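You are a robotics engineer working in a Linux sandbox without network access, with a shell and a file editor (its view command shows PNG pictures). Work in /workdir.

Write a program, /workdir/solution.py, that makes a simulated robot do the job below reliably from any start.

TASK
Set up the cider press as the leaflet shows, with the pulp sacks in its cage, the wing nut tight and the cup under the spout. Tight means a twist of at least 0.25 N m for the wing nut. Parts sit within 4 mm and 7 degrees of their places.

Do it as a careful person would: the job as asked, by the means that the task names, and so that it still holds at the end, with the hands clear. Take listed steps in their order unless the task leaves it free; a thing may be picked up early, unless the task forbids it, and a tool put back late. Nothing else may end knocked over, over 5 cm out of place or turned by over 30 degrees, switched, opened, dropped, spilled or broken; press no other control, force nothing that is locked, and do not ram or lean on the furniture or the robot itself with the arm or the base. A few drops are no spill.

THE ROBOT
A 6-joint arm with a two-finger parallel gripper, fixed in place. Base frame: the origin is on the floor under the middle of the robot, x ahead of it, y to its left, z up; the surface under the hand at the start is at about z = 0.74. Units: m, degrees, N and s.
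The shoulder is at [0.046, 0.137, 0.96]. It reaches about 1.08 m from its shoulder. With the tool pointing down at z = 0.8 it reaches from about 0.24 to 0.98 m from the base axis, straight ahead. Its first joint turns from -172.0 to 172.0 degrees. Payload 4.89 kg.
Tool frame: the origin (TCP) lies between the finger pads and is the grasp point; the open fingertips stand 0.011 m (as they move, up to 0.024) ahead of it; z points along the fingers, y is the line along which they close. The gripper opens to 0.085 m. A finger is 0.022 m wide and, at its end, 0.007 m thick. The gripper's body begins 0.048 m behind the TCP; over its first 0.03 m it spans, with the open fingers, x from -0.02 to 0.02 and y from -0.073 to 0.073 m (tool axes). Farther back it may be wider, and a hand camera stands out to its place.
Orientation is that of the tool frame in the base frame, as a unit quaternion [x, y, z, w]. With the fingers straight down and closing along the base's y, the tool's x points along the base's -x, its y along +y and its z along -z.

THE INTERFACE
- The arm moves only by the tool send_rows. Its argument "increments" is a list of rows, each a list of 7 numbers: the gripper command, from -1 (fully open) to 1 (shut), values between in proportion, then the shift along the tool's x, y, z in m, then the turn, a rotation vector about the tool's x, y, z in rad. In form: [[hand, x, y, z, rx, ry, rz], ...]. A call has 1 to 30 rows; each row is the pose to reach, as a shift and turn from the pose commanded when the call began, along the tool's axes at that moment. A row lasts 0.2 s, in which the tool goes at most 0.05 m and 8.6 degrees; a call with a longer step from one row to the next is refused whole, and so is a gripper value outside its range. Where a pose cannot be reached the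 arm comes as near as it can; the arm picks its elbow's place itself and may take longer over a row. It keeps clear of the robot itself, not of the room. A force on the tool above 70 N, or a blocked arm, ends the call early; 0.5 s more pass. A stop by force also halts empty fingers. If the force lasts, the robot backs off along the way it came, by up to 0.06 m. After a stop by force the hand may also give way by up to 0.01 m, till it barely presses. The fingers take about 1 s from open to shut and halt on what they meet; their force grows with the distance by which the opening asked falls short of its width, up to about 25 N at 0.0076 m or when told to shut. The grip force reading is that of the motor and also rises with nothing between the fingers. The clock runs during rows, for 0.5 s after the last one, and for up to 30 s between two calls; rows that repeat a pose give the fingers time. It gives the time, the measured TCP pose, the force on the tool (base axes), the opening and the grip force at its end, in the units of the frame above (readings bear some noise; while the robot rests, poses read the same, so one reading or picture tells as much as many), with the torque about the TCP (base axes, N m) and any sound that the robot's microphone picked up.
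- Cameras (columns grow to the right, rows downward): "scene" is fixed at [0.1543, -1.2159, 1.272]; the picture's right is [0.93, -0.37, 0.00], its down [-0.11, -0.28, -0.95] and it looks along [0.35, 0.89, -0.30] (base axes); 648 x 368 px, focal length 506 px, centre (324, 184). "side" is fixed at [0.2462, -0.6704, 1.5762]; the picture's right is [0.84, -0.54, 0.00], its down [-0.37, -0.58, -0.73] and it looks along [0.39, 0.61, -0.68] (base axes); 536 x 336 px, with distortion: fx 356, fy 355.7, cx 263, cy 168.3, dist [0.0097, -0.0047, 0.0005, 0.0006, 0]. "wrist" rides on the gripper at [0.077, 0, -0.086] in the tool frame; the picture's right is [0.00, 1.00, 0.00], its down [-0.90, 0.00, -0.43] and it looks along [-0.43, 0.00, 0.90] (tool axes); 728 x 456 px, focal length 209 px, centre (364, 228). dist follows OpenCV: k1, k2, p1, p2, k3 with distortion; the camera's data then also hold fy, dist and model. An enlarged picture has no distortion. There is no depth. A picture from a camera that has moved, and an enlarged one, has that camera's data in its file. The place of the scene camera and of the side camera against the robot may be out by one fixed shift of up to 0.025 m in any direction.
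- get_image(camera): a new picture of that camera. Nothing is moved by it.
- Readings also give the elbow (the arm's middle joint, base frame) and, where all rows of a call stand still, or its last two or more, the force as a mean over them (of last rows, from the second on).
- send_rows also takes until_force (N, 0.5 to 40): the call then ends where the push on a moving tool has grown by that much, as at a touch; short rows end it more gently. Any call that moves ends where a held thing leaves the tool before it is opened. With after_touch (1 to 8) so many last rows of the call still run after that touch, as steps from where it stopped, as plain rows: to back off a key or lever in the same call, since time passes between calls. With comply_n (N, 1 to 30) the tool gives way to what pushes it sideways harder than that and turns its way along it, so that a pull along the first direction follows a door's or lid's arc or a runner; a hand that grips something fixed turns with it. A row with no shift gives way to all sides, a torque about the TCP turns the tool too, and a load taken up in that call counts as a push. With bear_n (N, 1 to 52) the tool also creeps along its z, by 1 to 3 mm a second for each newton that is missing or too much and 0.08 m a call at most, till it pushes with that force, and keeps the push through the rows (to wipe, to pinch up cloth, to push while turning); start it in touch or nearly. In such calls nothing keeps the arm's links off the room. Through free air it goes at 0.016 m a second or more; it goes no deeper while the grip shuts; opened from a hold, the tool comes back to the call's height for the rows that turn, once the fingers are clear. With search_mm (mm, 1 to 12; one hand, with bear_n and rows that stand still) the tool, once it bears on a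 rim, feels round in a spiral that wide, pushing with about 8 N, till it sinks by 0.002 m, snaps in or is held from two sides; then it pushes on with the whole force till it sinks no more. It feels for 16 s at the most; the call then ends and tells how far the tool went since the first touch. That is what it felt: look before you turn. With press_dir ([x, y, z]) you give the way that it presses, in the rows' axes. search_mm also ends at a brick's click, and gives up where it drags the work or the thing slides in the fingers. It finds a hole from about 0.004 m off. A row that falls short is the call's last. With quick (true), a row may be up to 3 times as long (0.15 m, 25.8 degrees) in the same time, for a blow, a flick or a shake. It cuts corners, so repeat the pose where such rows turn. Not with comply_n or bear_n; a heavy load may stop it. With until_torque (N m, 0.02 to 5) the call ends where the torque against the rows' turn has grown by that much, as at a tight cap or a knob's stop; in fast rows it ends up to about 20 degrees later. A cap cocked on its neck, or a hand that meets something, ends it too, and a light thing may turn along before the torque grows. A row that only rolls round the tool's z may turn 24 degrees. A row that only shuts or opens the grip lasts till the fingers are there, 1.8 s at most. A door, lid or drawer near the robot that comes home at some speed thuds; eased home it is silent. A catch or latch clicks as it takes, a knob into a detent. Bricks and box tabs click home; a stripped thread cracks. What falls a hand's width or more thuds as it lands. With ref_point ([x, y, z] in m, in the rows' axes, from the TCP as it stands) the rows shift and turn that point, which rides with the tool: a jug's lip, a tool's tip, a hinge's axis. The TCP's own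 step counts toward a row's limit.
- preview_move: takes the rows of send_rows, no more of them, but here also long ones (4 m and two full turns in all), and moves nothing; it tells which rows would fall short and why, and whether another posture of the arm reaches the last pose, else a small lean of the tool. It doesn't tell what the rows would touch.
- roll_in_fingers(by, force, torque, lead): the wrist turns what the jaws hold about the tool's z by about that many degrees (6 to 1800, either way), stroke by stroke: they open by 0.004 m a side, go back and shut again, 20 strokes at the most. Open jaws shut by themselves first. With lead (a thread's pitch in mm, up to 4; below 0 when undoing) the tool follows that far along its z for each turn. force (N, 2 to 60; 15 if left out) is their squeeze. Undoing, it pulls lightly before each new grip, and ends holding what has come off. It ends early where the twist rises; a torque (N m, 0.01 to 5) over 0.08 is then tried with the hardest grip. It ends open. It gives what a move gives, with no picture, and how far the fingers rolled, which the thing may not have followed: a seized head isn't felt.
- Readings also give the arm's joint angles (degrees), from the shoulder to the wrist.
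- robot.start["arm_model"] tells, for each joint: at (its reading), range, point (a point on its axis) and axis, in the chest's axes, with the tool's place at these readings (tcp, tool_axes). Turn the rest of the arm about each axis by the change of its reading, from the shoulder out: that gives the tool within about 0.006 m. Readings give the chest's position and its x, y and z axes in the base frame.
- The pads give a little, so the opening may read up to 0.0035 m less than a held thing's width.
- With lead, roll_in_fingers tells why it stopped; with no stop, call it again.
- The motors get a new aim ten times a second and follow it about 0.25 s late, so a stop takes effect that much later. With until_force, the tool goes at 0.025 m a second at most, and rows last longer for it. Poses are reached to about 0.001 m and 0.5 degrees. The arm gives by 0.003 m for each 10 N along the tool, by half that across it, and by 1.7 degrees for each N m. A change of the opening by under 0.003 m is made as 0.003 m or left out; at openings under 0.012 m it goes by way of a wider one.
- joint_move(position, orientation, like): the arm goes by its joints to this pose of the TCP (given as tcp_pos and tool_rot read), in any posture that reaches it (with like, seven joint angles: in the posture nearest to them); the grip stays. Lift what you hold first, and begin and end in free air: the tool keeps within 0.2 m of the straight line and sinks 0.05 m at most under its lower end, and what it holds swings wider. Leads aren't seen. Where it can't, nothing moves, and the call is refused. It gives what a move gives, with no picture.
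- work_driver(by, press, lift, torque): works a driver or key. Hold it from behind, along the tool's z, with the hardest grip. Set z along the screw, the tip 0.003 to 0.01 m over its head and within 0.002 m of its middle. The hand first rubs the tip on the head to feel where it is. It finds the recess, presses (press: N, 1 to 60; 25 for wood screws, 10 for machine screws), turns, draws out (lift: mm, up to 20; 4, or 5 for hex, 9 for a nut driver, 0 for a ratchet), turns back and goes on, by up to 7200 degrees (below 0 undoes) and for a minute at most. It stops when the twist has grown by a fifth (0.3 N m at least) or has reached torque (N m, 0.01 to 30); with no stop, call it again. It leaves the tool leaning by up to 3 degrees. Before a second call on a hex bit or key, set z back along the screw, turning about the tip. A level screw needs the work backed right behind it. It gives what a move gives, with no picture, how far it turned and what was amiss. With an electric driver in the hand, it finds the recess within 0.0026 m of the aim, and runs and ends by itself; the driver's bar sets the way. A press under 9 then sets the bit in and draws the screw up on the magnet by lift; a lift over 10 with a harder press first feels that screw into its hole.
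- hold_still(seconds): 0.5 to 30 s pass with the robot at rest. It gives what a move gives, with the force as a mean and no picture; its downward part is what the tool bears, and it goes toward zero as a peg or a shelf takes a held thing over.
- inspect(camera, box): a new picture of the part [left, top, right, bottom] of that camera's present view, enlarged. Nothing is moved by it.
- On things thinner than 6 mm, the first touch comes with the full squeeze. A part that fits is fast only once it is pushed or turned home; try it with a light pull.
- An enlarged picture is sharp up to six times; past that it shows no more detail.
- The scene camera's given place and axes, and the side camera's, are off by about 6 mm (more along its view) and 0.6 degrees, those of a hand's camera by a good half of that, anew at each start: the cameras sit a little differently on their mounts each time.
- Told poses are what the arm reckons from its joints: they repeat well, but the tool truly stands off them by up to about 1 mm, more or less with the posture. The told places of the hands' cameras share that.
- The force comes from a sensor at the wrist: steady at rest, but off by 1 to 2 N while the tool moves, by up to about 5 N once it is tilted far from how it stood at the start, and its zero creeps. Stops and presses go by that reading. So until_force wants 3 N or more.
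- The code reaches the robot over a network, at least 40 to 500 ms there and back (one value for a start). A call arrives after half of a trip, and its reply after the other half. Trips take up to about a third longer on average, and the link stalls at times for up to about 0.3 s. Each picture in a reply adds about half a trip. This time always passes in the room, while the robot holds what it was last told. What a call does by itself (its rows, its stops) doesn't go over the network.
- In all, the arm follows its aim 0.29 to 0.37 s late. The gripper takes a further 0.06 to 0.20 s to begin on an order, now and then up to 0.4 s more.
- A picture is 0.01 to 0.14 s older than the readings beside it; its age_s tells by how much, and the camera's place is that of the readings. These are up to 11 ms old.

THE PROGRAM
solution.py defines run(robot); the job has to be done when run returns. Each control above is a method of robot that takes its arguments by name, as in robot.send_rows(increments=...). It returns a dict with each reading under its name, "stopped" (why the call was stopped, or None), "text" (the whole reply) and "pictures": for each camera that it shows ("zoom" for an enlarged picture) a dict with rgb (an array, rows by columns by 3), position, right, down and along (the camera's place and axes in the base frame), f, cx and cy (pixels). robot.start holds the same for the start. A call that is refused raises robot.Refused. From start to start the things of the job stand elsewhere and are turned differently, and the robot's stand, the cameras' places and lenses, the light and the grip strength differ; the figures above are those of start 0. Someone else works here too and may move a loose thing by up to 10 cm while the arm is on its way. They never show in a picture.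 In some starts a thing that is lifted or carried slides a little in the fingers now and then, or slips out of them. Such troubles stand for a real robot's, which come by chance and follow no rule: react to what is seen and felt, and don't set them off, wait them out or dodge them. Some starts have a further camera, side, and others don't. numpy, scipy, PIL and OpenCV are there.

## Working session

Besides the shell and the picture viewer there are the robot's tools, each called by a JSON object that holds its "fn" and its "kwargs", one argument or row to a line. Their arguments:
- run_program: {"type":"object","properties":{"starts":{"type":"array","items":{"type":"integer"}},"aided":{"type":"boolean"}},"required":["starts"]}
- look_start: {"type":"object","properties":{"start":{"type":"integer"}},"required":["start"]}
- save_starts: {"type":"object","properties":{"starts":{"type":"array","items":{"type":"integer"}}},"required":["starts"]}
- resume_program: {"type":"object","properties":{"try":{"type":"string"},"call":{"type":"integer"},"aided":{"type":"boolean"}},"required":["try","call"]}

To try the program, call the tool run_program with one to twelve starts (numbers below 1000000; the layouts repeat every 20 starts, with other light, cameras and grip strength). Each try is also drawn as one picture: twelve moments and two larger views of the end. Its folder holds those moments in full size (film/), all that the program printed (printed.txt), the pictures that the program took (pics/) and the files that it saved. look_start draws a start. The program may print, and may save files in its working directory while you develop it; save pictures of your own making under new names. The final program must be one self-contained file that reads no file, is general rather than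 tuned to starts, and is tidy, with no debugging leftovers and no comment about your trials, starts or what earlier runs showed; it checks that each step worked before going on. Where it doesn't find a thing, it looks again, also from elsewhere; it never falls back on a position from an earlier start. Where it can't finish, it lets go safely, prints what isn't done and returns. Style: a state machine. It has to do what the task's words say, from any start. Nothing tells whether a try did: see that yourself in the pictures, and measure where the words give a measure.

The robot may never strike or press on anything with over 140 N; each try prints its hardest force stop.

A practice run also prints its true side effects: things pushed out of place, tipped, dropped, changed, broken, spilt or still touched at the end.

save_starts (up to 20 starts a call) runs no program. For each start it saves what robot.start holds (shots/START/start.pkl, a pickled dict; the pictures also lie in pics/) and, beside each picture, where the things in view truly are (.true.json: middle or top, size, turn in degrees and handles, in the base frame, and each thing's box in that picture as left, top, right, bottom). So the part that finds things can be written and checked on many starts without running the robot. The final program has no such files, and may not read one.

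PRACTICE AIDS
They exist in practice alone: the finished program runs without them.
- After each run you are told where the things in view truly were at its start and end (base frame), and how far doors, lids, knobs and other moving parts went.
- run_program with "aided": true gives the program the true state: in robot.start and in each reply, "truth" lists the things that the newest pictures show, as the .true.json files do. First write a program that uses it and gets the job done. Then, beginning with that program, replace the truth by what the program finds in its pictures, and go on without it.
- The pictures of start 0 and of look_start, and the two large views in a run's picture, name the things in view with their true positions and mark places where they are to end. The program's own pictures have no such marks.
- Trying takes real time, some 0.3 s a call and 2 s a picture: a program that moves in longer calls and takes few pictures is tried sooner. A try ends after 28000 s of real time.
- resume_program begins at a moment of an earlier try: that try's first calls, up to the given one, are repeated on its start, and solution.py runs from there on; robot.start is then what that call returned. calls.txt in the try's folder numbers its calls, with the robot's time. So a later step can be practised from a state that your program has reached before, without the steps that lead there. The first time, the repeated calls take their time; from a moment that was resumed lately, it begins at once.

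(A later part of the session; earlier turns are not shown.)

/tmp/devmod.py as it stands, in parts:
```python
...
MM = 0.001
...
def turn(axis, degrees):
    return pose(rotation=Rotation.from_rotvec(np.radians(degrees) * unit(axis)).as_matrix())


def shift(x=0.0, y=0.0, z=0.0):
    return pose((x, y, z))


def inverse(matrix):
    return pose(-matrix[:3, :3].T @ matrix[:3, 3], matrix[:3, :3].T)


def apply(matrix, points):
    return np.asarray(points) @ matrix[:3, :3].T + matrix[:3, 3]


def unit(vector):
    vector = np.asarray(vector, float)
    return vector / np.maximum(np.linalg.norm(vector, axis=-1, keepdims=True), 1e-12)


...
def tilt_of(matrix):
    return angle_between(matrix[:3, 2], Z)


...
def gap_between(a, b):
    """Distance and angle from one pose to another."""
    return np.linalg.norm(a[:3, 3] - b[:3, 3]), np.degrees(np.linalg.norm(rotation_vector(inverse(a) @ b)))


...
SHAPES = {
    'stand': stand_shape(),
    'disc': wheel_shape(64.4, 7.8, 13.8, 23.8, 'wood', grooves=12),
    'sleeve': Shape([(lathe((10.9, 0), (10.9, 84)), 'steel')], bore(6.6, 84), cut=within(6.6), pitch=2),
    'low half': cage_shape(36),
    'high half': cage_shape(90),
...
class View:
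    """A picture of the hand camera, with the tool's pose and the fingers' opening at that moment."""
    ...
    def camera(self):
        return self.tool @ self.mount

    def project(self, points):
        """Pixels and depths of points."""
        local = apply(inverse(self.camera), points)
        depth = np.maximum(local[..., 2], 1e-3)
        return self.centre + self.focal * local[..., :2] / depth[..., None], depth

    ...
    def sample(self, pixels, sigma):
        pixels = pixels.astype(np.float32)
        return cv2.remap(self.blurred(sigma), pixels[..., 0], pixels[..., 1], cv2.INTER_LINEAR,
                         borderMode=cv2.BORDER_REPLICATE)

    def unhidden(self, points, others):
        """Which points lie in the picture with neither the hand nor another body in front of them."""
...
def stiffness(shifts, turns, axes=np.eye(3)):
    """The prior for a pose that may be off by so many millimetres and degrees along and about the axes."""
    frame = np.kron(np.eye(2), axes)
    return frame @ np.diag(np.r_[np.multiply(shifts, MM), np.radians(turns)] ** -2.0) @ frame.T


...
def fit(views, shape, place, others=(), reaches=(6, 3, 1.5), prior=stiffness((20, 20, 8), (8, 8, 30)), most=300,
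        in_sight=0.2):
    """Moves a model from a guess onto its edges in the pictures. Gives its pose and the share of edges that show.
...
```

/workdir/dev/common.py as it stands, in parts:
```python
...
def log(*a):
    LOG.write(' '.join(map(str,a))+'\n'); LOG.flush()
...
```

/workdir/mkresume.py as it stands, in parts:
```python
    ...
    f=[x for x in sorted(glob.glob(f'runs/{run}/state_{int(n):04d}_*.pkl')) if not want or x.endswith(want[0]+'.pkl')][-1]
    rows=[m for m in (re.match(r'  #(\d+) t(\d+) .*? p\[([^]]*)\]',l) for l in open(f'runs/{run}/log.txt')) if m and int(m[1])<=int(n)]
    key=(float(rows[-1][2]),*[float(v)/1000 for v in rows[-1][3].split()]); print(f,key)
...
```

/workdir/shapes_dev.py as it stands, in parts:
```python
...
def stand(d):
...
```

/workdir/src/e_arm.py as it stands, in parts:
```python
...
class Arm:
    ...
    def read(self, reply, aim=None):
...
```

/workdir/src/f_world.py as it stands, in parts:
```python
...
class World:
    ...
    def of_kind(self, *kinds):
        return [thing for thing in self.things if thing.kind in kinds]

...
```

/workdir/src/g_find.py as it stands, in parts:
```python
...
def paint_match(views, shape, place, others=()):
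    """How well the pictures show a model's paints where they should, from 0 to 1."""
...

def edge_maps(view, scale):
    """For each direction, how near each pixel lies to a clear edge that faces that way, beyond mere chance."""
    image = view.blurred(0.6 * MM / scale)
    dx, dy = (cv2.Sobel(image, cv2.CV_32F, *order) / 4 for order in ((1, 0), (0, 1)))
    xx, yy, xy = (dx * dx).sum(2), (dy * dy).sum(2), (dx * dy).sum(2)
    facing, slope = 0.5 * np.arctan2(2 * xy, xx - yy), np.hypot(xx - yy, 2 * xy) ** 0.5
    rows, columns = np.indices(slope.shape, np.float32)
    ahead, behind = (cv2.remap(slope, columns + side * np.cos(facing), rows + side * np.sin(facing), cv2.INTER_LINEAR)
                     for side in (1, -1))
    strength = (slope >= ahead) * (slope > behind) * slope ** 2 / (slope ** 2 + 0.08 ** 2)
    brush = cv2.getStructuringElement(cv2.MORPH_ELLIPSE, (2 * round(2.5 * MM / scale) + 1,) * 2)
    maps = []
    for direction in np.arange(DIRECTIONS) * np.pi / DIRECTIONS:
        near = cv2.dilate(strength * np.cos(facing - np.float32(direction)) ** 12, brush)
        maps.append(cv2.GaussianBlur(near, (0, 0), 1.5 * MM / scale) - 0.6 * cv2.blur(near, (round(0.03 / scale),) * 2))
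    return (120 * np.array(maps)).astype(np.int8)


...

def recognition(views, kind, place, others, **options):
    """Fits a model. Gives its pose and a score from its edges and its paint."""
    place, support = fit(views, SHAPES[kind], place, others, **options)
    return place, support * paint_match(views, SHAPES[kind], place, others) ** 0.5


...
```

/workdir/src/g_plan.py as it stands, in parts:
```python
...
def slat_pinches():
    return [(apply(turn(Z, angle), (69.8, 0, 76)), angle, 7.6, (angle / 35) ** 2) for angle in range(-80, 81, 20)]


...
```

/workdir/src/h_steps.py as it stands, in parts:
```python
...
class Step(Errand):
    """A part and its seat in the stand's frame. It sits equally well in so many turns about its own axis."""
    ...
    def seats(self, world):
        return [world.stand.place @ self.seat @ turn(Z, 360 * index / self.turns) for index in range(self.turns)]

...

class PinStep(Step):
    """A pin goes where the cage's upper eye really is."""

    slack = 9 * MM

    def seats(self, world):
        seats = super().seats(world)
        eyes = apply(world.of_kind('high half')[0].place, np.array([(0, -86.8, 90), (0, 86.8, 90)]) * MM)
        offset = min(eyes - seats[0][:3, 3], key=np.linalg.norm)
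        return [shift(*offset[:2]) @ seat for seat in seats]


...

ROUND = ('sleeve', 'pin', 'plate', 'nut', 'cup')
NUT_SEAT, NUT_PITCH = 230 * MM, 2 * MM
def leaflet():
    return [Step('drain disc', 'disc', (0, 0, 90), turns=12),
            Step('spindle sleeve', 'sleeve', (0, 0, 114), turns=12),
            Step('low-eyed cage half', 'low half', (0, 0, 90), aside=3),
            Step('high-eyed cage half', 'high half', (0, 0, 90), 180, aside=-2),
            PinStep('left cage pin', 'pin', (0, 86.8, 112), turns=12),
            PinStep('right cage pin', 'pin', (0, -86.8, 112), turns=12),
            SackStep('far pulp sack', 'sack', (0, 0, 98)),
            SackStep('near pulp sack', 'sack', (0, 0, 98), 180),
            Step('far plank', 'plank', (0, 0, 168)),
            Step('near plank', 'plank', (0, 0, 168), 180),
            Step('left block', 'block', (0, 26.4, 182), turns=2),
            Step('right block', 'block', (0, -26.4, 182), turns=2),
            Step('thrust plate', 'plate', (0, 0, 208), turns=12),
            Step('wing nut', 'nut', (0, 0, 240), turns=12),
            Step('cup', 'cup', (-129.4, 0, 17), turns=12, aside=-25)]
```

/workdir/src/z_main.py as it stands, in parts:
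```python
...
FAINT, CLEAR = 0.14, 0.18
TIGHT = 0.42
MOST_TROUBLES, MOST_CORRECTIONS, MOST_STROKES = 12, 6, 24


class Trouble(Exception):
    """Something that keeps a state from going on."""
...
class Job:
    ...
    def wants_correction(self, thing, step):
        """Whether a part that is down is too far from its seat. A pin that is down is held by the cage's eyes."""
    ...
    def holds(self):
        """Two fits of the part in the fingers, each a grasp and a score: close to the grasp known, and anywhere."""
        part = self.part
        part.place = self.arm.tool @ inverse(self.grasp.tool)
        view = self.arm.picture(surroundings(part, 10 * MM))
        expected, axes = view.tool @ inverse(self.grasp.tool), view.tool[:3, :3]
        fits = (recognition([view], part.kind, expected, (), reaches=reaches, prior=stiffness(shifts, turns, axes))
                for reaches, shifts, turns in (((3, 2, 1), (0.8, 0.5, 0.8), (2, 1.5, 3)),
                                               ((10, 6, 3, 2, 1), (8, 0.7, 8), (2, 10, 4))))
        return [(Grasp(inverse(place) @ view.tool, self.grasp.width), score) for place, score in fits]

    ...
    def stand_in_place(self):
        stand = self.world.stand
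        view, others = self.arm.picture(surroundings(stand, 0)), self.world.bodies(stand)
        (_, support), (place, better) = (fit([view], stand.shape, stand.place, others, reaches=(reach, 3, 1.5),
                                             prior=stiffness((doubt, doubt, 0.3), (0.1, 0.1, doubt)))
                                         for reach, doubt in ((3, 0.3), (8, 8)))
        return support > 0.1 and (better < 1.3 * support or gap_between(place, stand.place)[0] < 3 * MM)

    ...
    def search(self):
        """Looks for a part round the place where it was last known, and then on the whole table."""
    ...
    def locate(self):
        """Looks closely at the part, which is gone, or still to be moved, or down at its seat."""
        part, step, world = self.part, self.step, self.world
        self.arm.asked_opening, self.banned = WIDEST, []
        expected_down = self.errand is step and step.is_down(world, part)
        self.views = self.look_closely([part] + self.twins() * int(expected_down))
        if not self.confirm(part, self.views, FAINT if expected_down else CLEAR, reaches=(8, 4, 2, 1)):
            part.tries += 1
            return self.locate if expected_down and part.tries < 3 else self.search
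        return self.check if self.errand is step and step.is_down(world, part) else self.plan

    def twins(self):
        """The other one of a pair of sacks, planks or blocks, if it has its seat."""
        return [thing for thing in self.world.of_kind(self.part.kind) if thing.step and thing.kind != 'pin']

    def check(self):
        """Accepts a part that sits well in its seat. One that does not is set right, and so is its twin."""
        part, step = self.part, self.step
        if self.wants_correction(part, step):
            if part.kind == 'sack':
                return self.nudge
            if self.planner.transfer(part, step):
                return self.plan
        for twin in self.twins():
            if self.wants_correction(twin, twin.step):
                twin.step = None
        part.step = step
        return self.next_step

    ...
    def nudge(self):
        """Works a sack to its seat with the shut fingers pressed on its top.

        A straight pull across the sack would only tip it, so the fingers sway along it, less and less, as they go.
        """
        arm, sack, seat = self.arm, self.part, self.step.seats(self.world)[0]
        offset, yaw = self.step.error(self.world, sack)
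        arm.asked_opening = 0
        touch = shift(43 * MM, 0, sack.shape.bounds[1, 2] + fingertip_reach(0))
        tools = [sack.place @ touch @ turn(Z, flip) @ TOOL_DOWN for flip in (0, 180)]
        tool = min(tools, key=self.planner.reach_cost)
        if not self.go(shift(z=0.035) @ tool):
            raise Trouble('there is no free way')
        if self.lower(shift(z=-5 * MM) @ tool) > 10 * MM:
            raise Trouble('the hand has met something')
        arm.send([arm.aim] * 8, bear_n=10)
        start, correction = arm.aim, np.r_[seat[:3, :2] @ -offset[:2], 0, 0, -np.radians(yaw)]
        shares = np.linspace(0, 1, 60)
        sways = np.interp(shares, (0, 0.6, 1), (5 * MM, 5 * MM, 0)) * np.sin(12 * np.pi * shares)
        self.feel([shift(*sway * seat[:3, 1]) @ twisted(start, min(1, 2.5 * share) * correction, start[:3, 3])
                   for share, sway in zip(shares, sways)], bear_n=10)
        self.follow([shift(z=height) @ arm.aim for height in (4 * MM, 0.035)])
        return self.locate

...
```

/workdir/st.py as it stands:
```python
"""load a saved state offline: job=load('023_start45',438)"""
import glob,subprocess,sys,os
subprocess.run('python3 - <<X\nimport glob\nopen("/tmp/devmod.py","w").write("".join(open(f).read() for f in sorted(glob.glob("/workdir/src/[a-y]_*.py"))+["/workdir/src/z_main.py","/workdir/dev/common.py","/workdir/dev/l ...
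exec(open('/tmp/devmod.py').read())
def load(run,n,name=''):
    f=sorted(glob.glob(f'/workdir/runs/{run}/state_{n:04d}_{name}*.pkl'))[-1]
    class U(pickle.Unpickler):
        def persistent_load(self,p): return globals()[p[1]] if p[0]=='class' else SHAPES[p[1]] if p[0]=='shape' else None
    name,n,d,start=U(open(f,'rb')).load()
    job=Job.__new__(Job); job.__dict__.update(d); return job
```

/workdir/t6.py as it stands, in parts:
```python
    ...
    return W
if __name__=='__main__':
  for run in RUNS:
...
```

```bash
cd /workdir && cat > tex.py <<'E'
exec(open('st.py').read())
import re,builtins
print=builtins.print
def load_view(png,mount):
    d=json.load(open(png[:-4]+'.json')); d['rgb']=cv2.imread(png)[:,:,::-1].copy(); return View(d,.085,mount)
def faces(n=2):
    ys,zs=np.meshgrid(np.arange(-46,47,n),np.arange(60,9,-n)); flat=np.stack([ys*0+15.8,ys,zs],-1)*MM
    a=np.radians(ys*1.35); rnd=np.stack([1.2+59.4*np.cos(a),59.4*np.sin(a),zs],-1)*MM
    top=np.stack([20+(zs-10)*.6,ys*.8,zs*0+70],-1)*MM
    return [(flat,np.broadcast_to((-1,0,0),flat.shape)),(rnd,np.stack([np.cos(a),np.sin(a),0*a],-1)),(top,np.broadcast_to(Z,flat.shape))]
def samples():
  for run in sorted(glob.glob('runs/02[2356]*')):
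    run=run[5:]; L=open(f'runs/{run}/log.txt').read()
    pics={int(os.path.basename(p).split('_')[0]):p for p in glob.glob(f'runs/{run}/pics/*.png')}
    for f in sorted(glob.glob(f'runs/{run}/state_*_carry.pkl')):
        n=int(f.split('_')[-2]); j=load(run,n,'carry')
        if j.part.kind!='sack': continue
        m=re.search(r'hold#\d+ [^\n]*tilt (\d+)/(\d+)',L[L.index(f'== carry {j.step.name} #{n} '):])
        if not m: continue
        flipped=int(m[2])>100
        vs=[load_view(p,j.arm.mount) for k,p in sorted(pics.items()) if k>0]
        P=j.origin; vs=[v for v in vs if np.linalg.norm(v.camera[:3,3]-apply(P,SHAPES['sack'].middle))<.3 and v.focal>300]
        vs=[v for v in vs if fit([v],SHAPES['sack'],P,reaches=(2,),prior=stiffness((.3,.3,.3),(.3,.3,.3)))[1]>.35]
        yield run,n,flipped,P,vs
if __name__=='__main__':
  S=[]
  for run,n,flipped,P,vs in samples():
    if not vs: continue
    if flipped: P=P@shift(z=.07)@turn(X,180)
    tiles=[]
    for pts,nor in faces(1):
        acc=np.zeros(pts.shape[:2]); w=acc+1e-9
        for v in vs:
            W=apply(P,pts.reshape(-1,3)); c=np.sum(unit(v.camera[:3,3]-W)*(nor.reshape(-1,3)@P[:3,:3].T),1)
            ok=(c>.25)&v.unhidden(W,[]); px=v.project(W)[0].reshape(*pts.shape[:2],2)
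            g=v.sample(px,1)[...,2]; k=(ok*c).reshape(acc.shape)**2
            lo=cv2.GaussianBlur(g*k,(0,0),12)/(cv2.GaussianBlur(k,(0,0),12)+1e-9)
            acc+=k*(g-lo); w+=k
        tiles.append(acc/w)
    S.append((run,n,flipped,round(tilt_of(P)),tiles)); print(run,n,flipped,round(tilt_of(P)),len(vs),flush=True)
  pickle.dump(S,open('/tmp/tex.pkl','wb'))
  rows=[np.hstack([np.pad(np.clip(128+400*t,0,255),2) for t in s[4]]) for s in S]
  rows+=[rows[0]*0]*(-len(rows)%3); k=len(rows)//3
  cv2.imwrite('/tmp/v.png',cv2.resize(np.hstack([np.vstack(rows[i*k:i*k+k]) for i in range(3)]).astype(np.uint8),None,fx=1.5,fy=1.5))
E
export OMP_NUM_THREADS=1; timeout 560 python3 -u tex.py
```

```text
022_start43 292 False 1 4
022_start43 342 False 1 3
022_start45 344 True 90 6
022_start45 384 False 90 5
022_start45 438 False 90 5
022_start45 478 False 90 5
023_start45 438 False 90 3
023_start45 444 False 90 3
023_start45 490 False 89 5
025_start45 438 False 90 3
025_start45 486 False 90 3
025_start45 552 False 90 3
026_start49 264 False 2 4
026_start49 326 False 90 3
026_start49 352 False 1 3
026_start57 314 False 0 3
026_start57 350 True 91 3
026_start57 395 False 90 4
026_start57 423 False 1 3
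026_start58 277 False 11 3
026_start58 328 False 90 3
026_start58 354 False 0 3
026_start65 270 False 9 3
026_start65 364 True 90 3
026_start65 390 True 180 3
```

View /tmp/v.png

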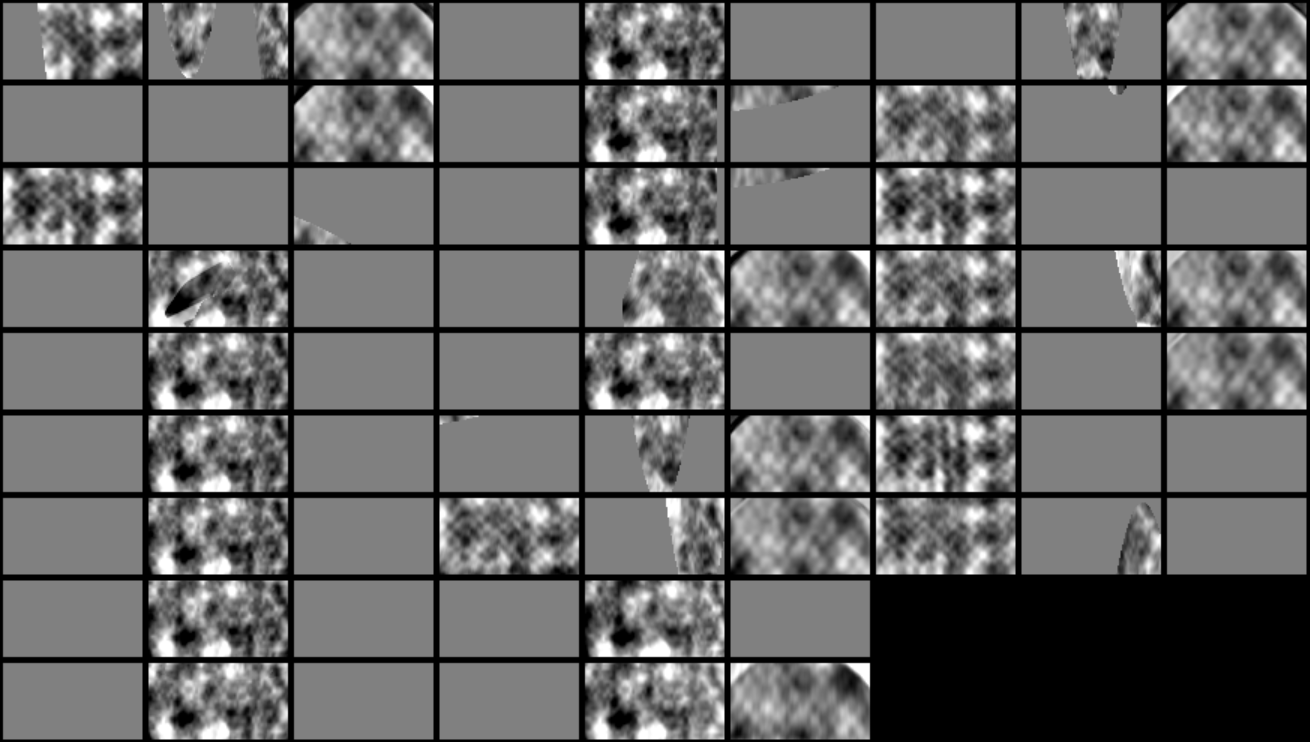

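```bash
cd /workdir && python3 - <<'E'
import pickle,numpy as np,cv2
S=pickle.load(open('/tmp/tex.pkl','rb'))
out=[]
for f in (0,1):
    T=np.mean([s[4][f] for s in S if (s[4][f]!=0).mean()>.9],0)   # rows z=60..10, cols y=-46..46
    T=cv2.GaussianBlur(T,(0,0),2.5)
    t=T[np.ix_(60-np.arange(55,14,-8),46+np.arange(-44,45,8))]; t=t-t.mean(0)
    d=np.clip(np.round(4.5+2.2*t/t.std()),0,9).astype(int)
    out.append(' '.join(''.join(map(str,r)) for r in d)); print(out[-1], 'self-flip corr',np.sum(t*t[::-1,::-1])/np.sum(t*t))
def sub(f,a,b):
    s=open(f).read(); assert a in s,(f,a); open(f,'w').write(s.replace(a,b,1))
sub('src/g_find.py','''def edge_maps(view, scale):''',f'''# How light the sackcloth is on a sack's flat side and on its round side, row by row from the top.
STAINS = ('{out[0]}',
          '{out[1]}')


def right_way_up(views, place):
    """A sack has the same shape either way up. Of its two poses, this is the one in which its stains match."""
    y, z = np.meshgrid(np.arange(-44, 45, 8), np.arange(55, 14, -8))
    outward = np.stack([np.cos(y / 42.5), np.sin(y / 42.5), 0 * y], -1)
    sides = (np.stack([15.7 + 0 * y, y, z], -1), -X), (59.5 * outward + np.stack([1.2 + 0 * y, 0 * y, z], -1), outward)

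    def match(guess):
        total = 0.0
        for view, ((points, normals), rows) in itertools.product(views, zip(sides, STAINS)):
            pixels, depths = view.project(apply(guess, points * MM))
            facing = np.sum(unit(apply(inverse(guess), view.camera[:3, 3]) - points * MM) * normals, -1) > 0.4
            shades = view.sample(pixels, 2.5 * MM * view.focal / depths.mean())[..., 2]
            stains = np.array([list(row) for row in rows.split()], float) - 4.5
            total += np.sum(facing * (shades - shades.mean(0)) * stains)
        return total

    return max(place, place @ shift(z=70 * MM) @ turn(X, 180), key=match)


def edge_maps(view, scale):''')
sub('src/g_find.py','''def recognition(views, kind, place, others, **options):
    """Fits a model. Gives its pose and a score from its edges and its paint."""
    place, support = fit(views, SHAPES[kind], place, others, **options)
    return place, support * paint_match(views, SHAPES[kind], place, others) ** 0.5''','''def recognition(views, kind, place, others, least_paint=0.0, **options):
    """Fits a model. Gives its pose and a score from its edges and its paint, which glare may spoil."""
    place, support = fit(views, SHAPES[kind], place, others, **options)
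    return place, support * max(paint_match(views, SHAPES[kind], place, others), least_paint) ** 0.5''')
sub('src/z_main.py','''        fits = (recognition([view], part.kind, expected, (), reaches=reaches, prior=stiffness(shifts, turns, axes))
''','''        fits = (recognition([view], part.kind, expected, (), 0.2, reaches=reaches, prior=stiffness(shifts, turns, axes))
''')
sub('src/z_main.py','gap_between(place, stand.place)[0] < 3 * MM)','gap_between(place, stand.place)[0] < 6 * MM)')
sub('src/z_main.py','''            return self.locate if expected_down and part.tries < 3 else self.search
''','''            return self.locate if expected_down and part.tries < 3 else self.search
        if part.kind == 'sack' and tilt_of(part.place) > 45:
            part.place = right_way_up(self.views, part.place)
''')
s=open('src/z_main.py').read()
a=s.index('    def twins(self):'); b=s.index('    def check(self):')
s=s[:a]+'''    def neighbours(self):
        """The seated parts that setting this one down may have shifted."""
        return [thing for thing in self.world.of_kind(*JOSTLED.get(self.part.kind, ())) if thing.step]

'''+s[b:]
s=s.replace('self.twins()','self.neighbours()').replace('''        for twin in self.neighbours():
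            if self.wants_correction(twin, twin.step):
                twin.step = None
''','''        for other in self.neighbours():
            if self.wants_correction(other, other.step):
                other.step = None
''').replace('One that does not is set right, and so is its twin.','One that does not is set right, and so are its neighbours.')
s=s.replace('''TIGHT = 0.42
''','''TIGHT = 0.42
HALVES = ('low half', 'high half')
JOSTLED = {'low half': HALVES, 'high half': HALVES, 'pin': HALVES, 'sack': ('sack',) + HALVES,
           'plank': ('plank',) + HALVES, 'block': ('block',)}
''')
s=s.replace('''        start, correction = arm.aim, np.r_[seat[:3, :2] @ -offset[:2], 0, 0, -np.radians(yaw)]
''','''        drag = -offset[:2] - (np.clip(offset[0], -1.2 * MM, 1.2 * MM), 0)
        start, correction = arm.aim, np.r_[seat[:3, :2] @ drag, 0, 0, -1.3 * np.radians(yaw)]
''')
open('src/z_main.py','w').write(s)
sub('src/g_plan.py','''    return [(apply(turn(Z, angle), (69.8, 0, 76)), angle, 7.6, (angle / 35) ** 2) for angle in range(-80, 81, 20)]
''','''    """Deep on any slat, or on the middle ones as shallow as the sacks and the planks in the cage demand."""
    depths = [(76, 0, angle) for angle in range(-80, 81, 20)]
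    depths += [(floor, cost, angle) for floor, cost in ((82, 3), (95, 4)) for angle in (-20, 0, 20)]
    return [(apply(turn(Z, angle), (69.8, 0, floor)), angle, 7.6, cost + (angle / 35) ** 2)
            for floor, cost, angle in depths]
''')
sub('src/h_steps.py','''class PinStep(Step):''','''class CageStep(Step):
    """A cage half has to bring its eyes to the places of the pins as well."""

    def miss(self, world, part):
        strays = apply(part.place, EYES) - apply(self.seats(world)[0], EYES)
        return max(super().miss(world, part), np.linalg.norm(strays, axis=1).max() / (4 * MM))


class PinStep(Step):''')
sub('src/h_steps.py',"apply(world.of_kind('high half')[0].place, np.array([(0, -86.8, 90), (0, 86.8, 90)]) * MM)","apply(world.of_kind('high half')[0].place, EYES)")
sub('src/h_steps.py',"ROUND = (","EYES = np.array([(0, -86.8, 90), (0, 86.8, 90)]) * MM\nROUND = (")
sub('src/h_steps.py',"Step('low-eyed","CageStep('low-eyed")
sub('src/h_steps.py',"Step('high-eyed","CageStep('high-eyed")
E
cat > tex2.py <<'E'
exec(open('tex.py').read().split("if __name__")[0])
for run,n,flipped,P,vs in samples():
    if vs and 45<tilt_of(P)<135:
        Q=right_way_up(vs[:2],P); print(run,n,flipped,not np.allclose(P,Q),flush=True)
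E
export OMP_NUM_THREADS=1; timeout 560 python3 -u tex2.py | tr '\n' ';'
```

```text
537764775388 843322779763 522153332231 631443221226 255527425956 298788356523 self-flip corr 0.450106670033897
834454696445 625873466553 124851346464 233434124435 572025312536 598559943665 self-flip corr -0.013246459286718516
022_start45 344 True True;022_start45 384 False False;022_start45 438 False False;022_start45 478 False False;023_start45 438 False False;023_start45 444 False False;023_start45 490 False False;025_start45 438 False False;025_start45 486 False False;025_start45 552 False False;026_start49 326 False False;026_start57 350 True True;026_start57 395 False False;026_start58 328 False False;026_start65 364 True True;
```

```bash
cd /workdir && ls && wc -l src/*.py && cat b.sh build.py && ls dev runs | tail -60
```

```text
ana.py
ana2.py
b.sh
base.py
build.py
cal.pkl
data.py
dev
g.py
gt.pkl
lib.py
log.txt
m2.py
meas.pkl
measure.py
mkresume.py
mont.py
pics
runs
shapes_dev.py
shots
show.sh
solution.py
src
st.py
start0
t1.py
t10.py
t11.py
t12.py
t2.py
t3.py
t4.py
t5.py
t6.py
t7.py
t8.py
t9.py
tex.py
tex2.py
tr.py
tri.py
v
   87 src/a_head.py
  123 src/b_solid.py
   34 src/c_hand.py
   97 src/c_models.py
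  191 src/d_vision.py
  165 src/e_arm.py
  107 src/f_world.py
  204 src/g_find.py
  180 src/g_plan.py
  161 src/h_steps.py
  572 src/z_main.py
 1921 total
python3 build.py src/z_main.py dev/common.py dev/log.py "$@" && python3 -c "compile(open('solution.py').read(),'s','exec')"
import glob,sys
main=sys.argv[1:] or ['src/z_main.py']
open('solution.py','w').write(''.join(open(f).read() for f in sorted(glob.glob('src/[a-y]_*.py'))+main))
nut.py
sackdrag.py
sackdrop.py
settle.py
stop1.py
survey.py

runs:
002_start4
003_start4
004_start4
005_start3
006_start0
006_start1
006_start15
006_start5
007_start22
007_start23
007_start26
007_start28
007_start30
007_start31
007_start7
007_start9
008_start32
008_start33
008_start34
008_start36
008_start37
008_start38
008_start39
009_start1
009_start7
010_start7
011_start1
011_start15
012_start15
012_start7
013_start1
014_start1
015_start1
016_start40
016_start42
017_start40
017_start42
018_start40
019_start41
019_start43
020_start41
020_start43
021_start41
022_start43
022_start45
023_start45
024_start43
025_start45
026_start49
026_start57
026_start58
026_start65
```

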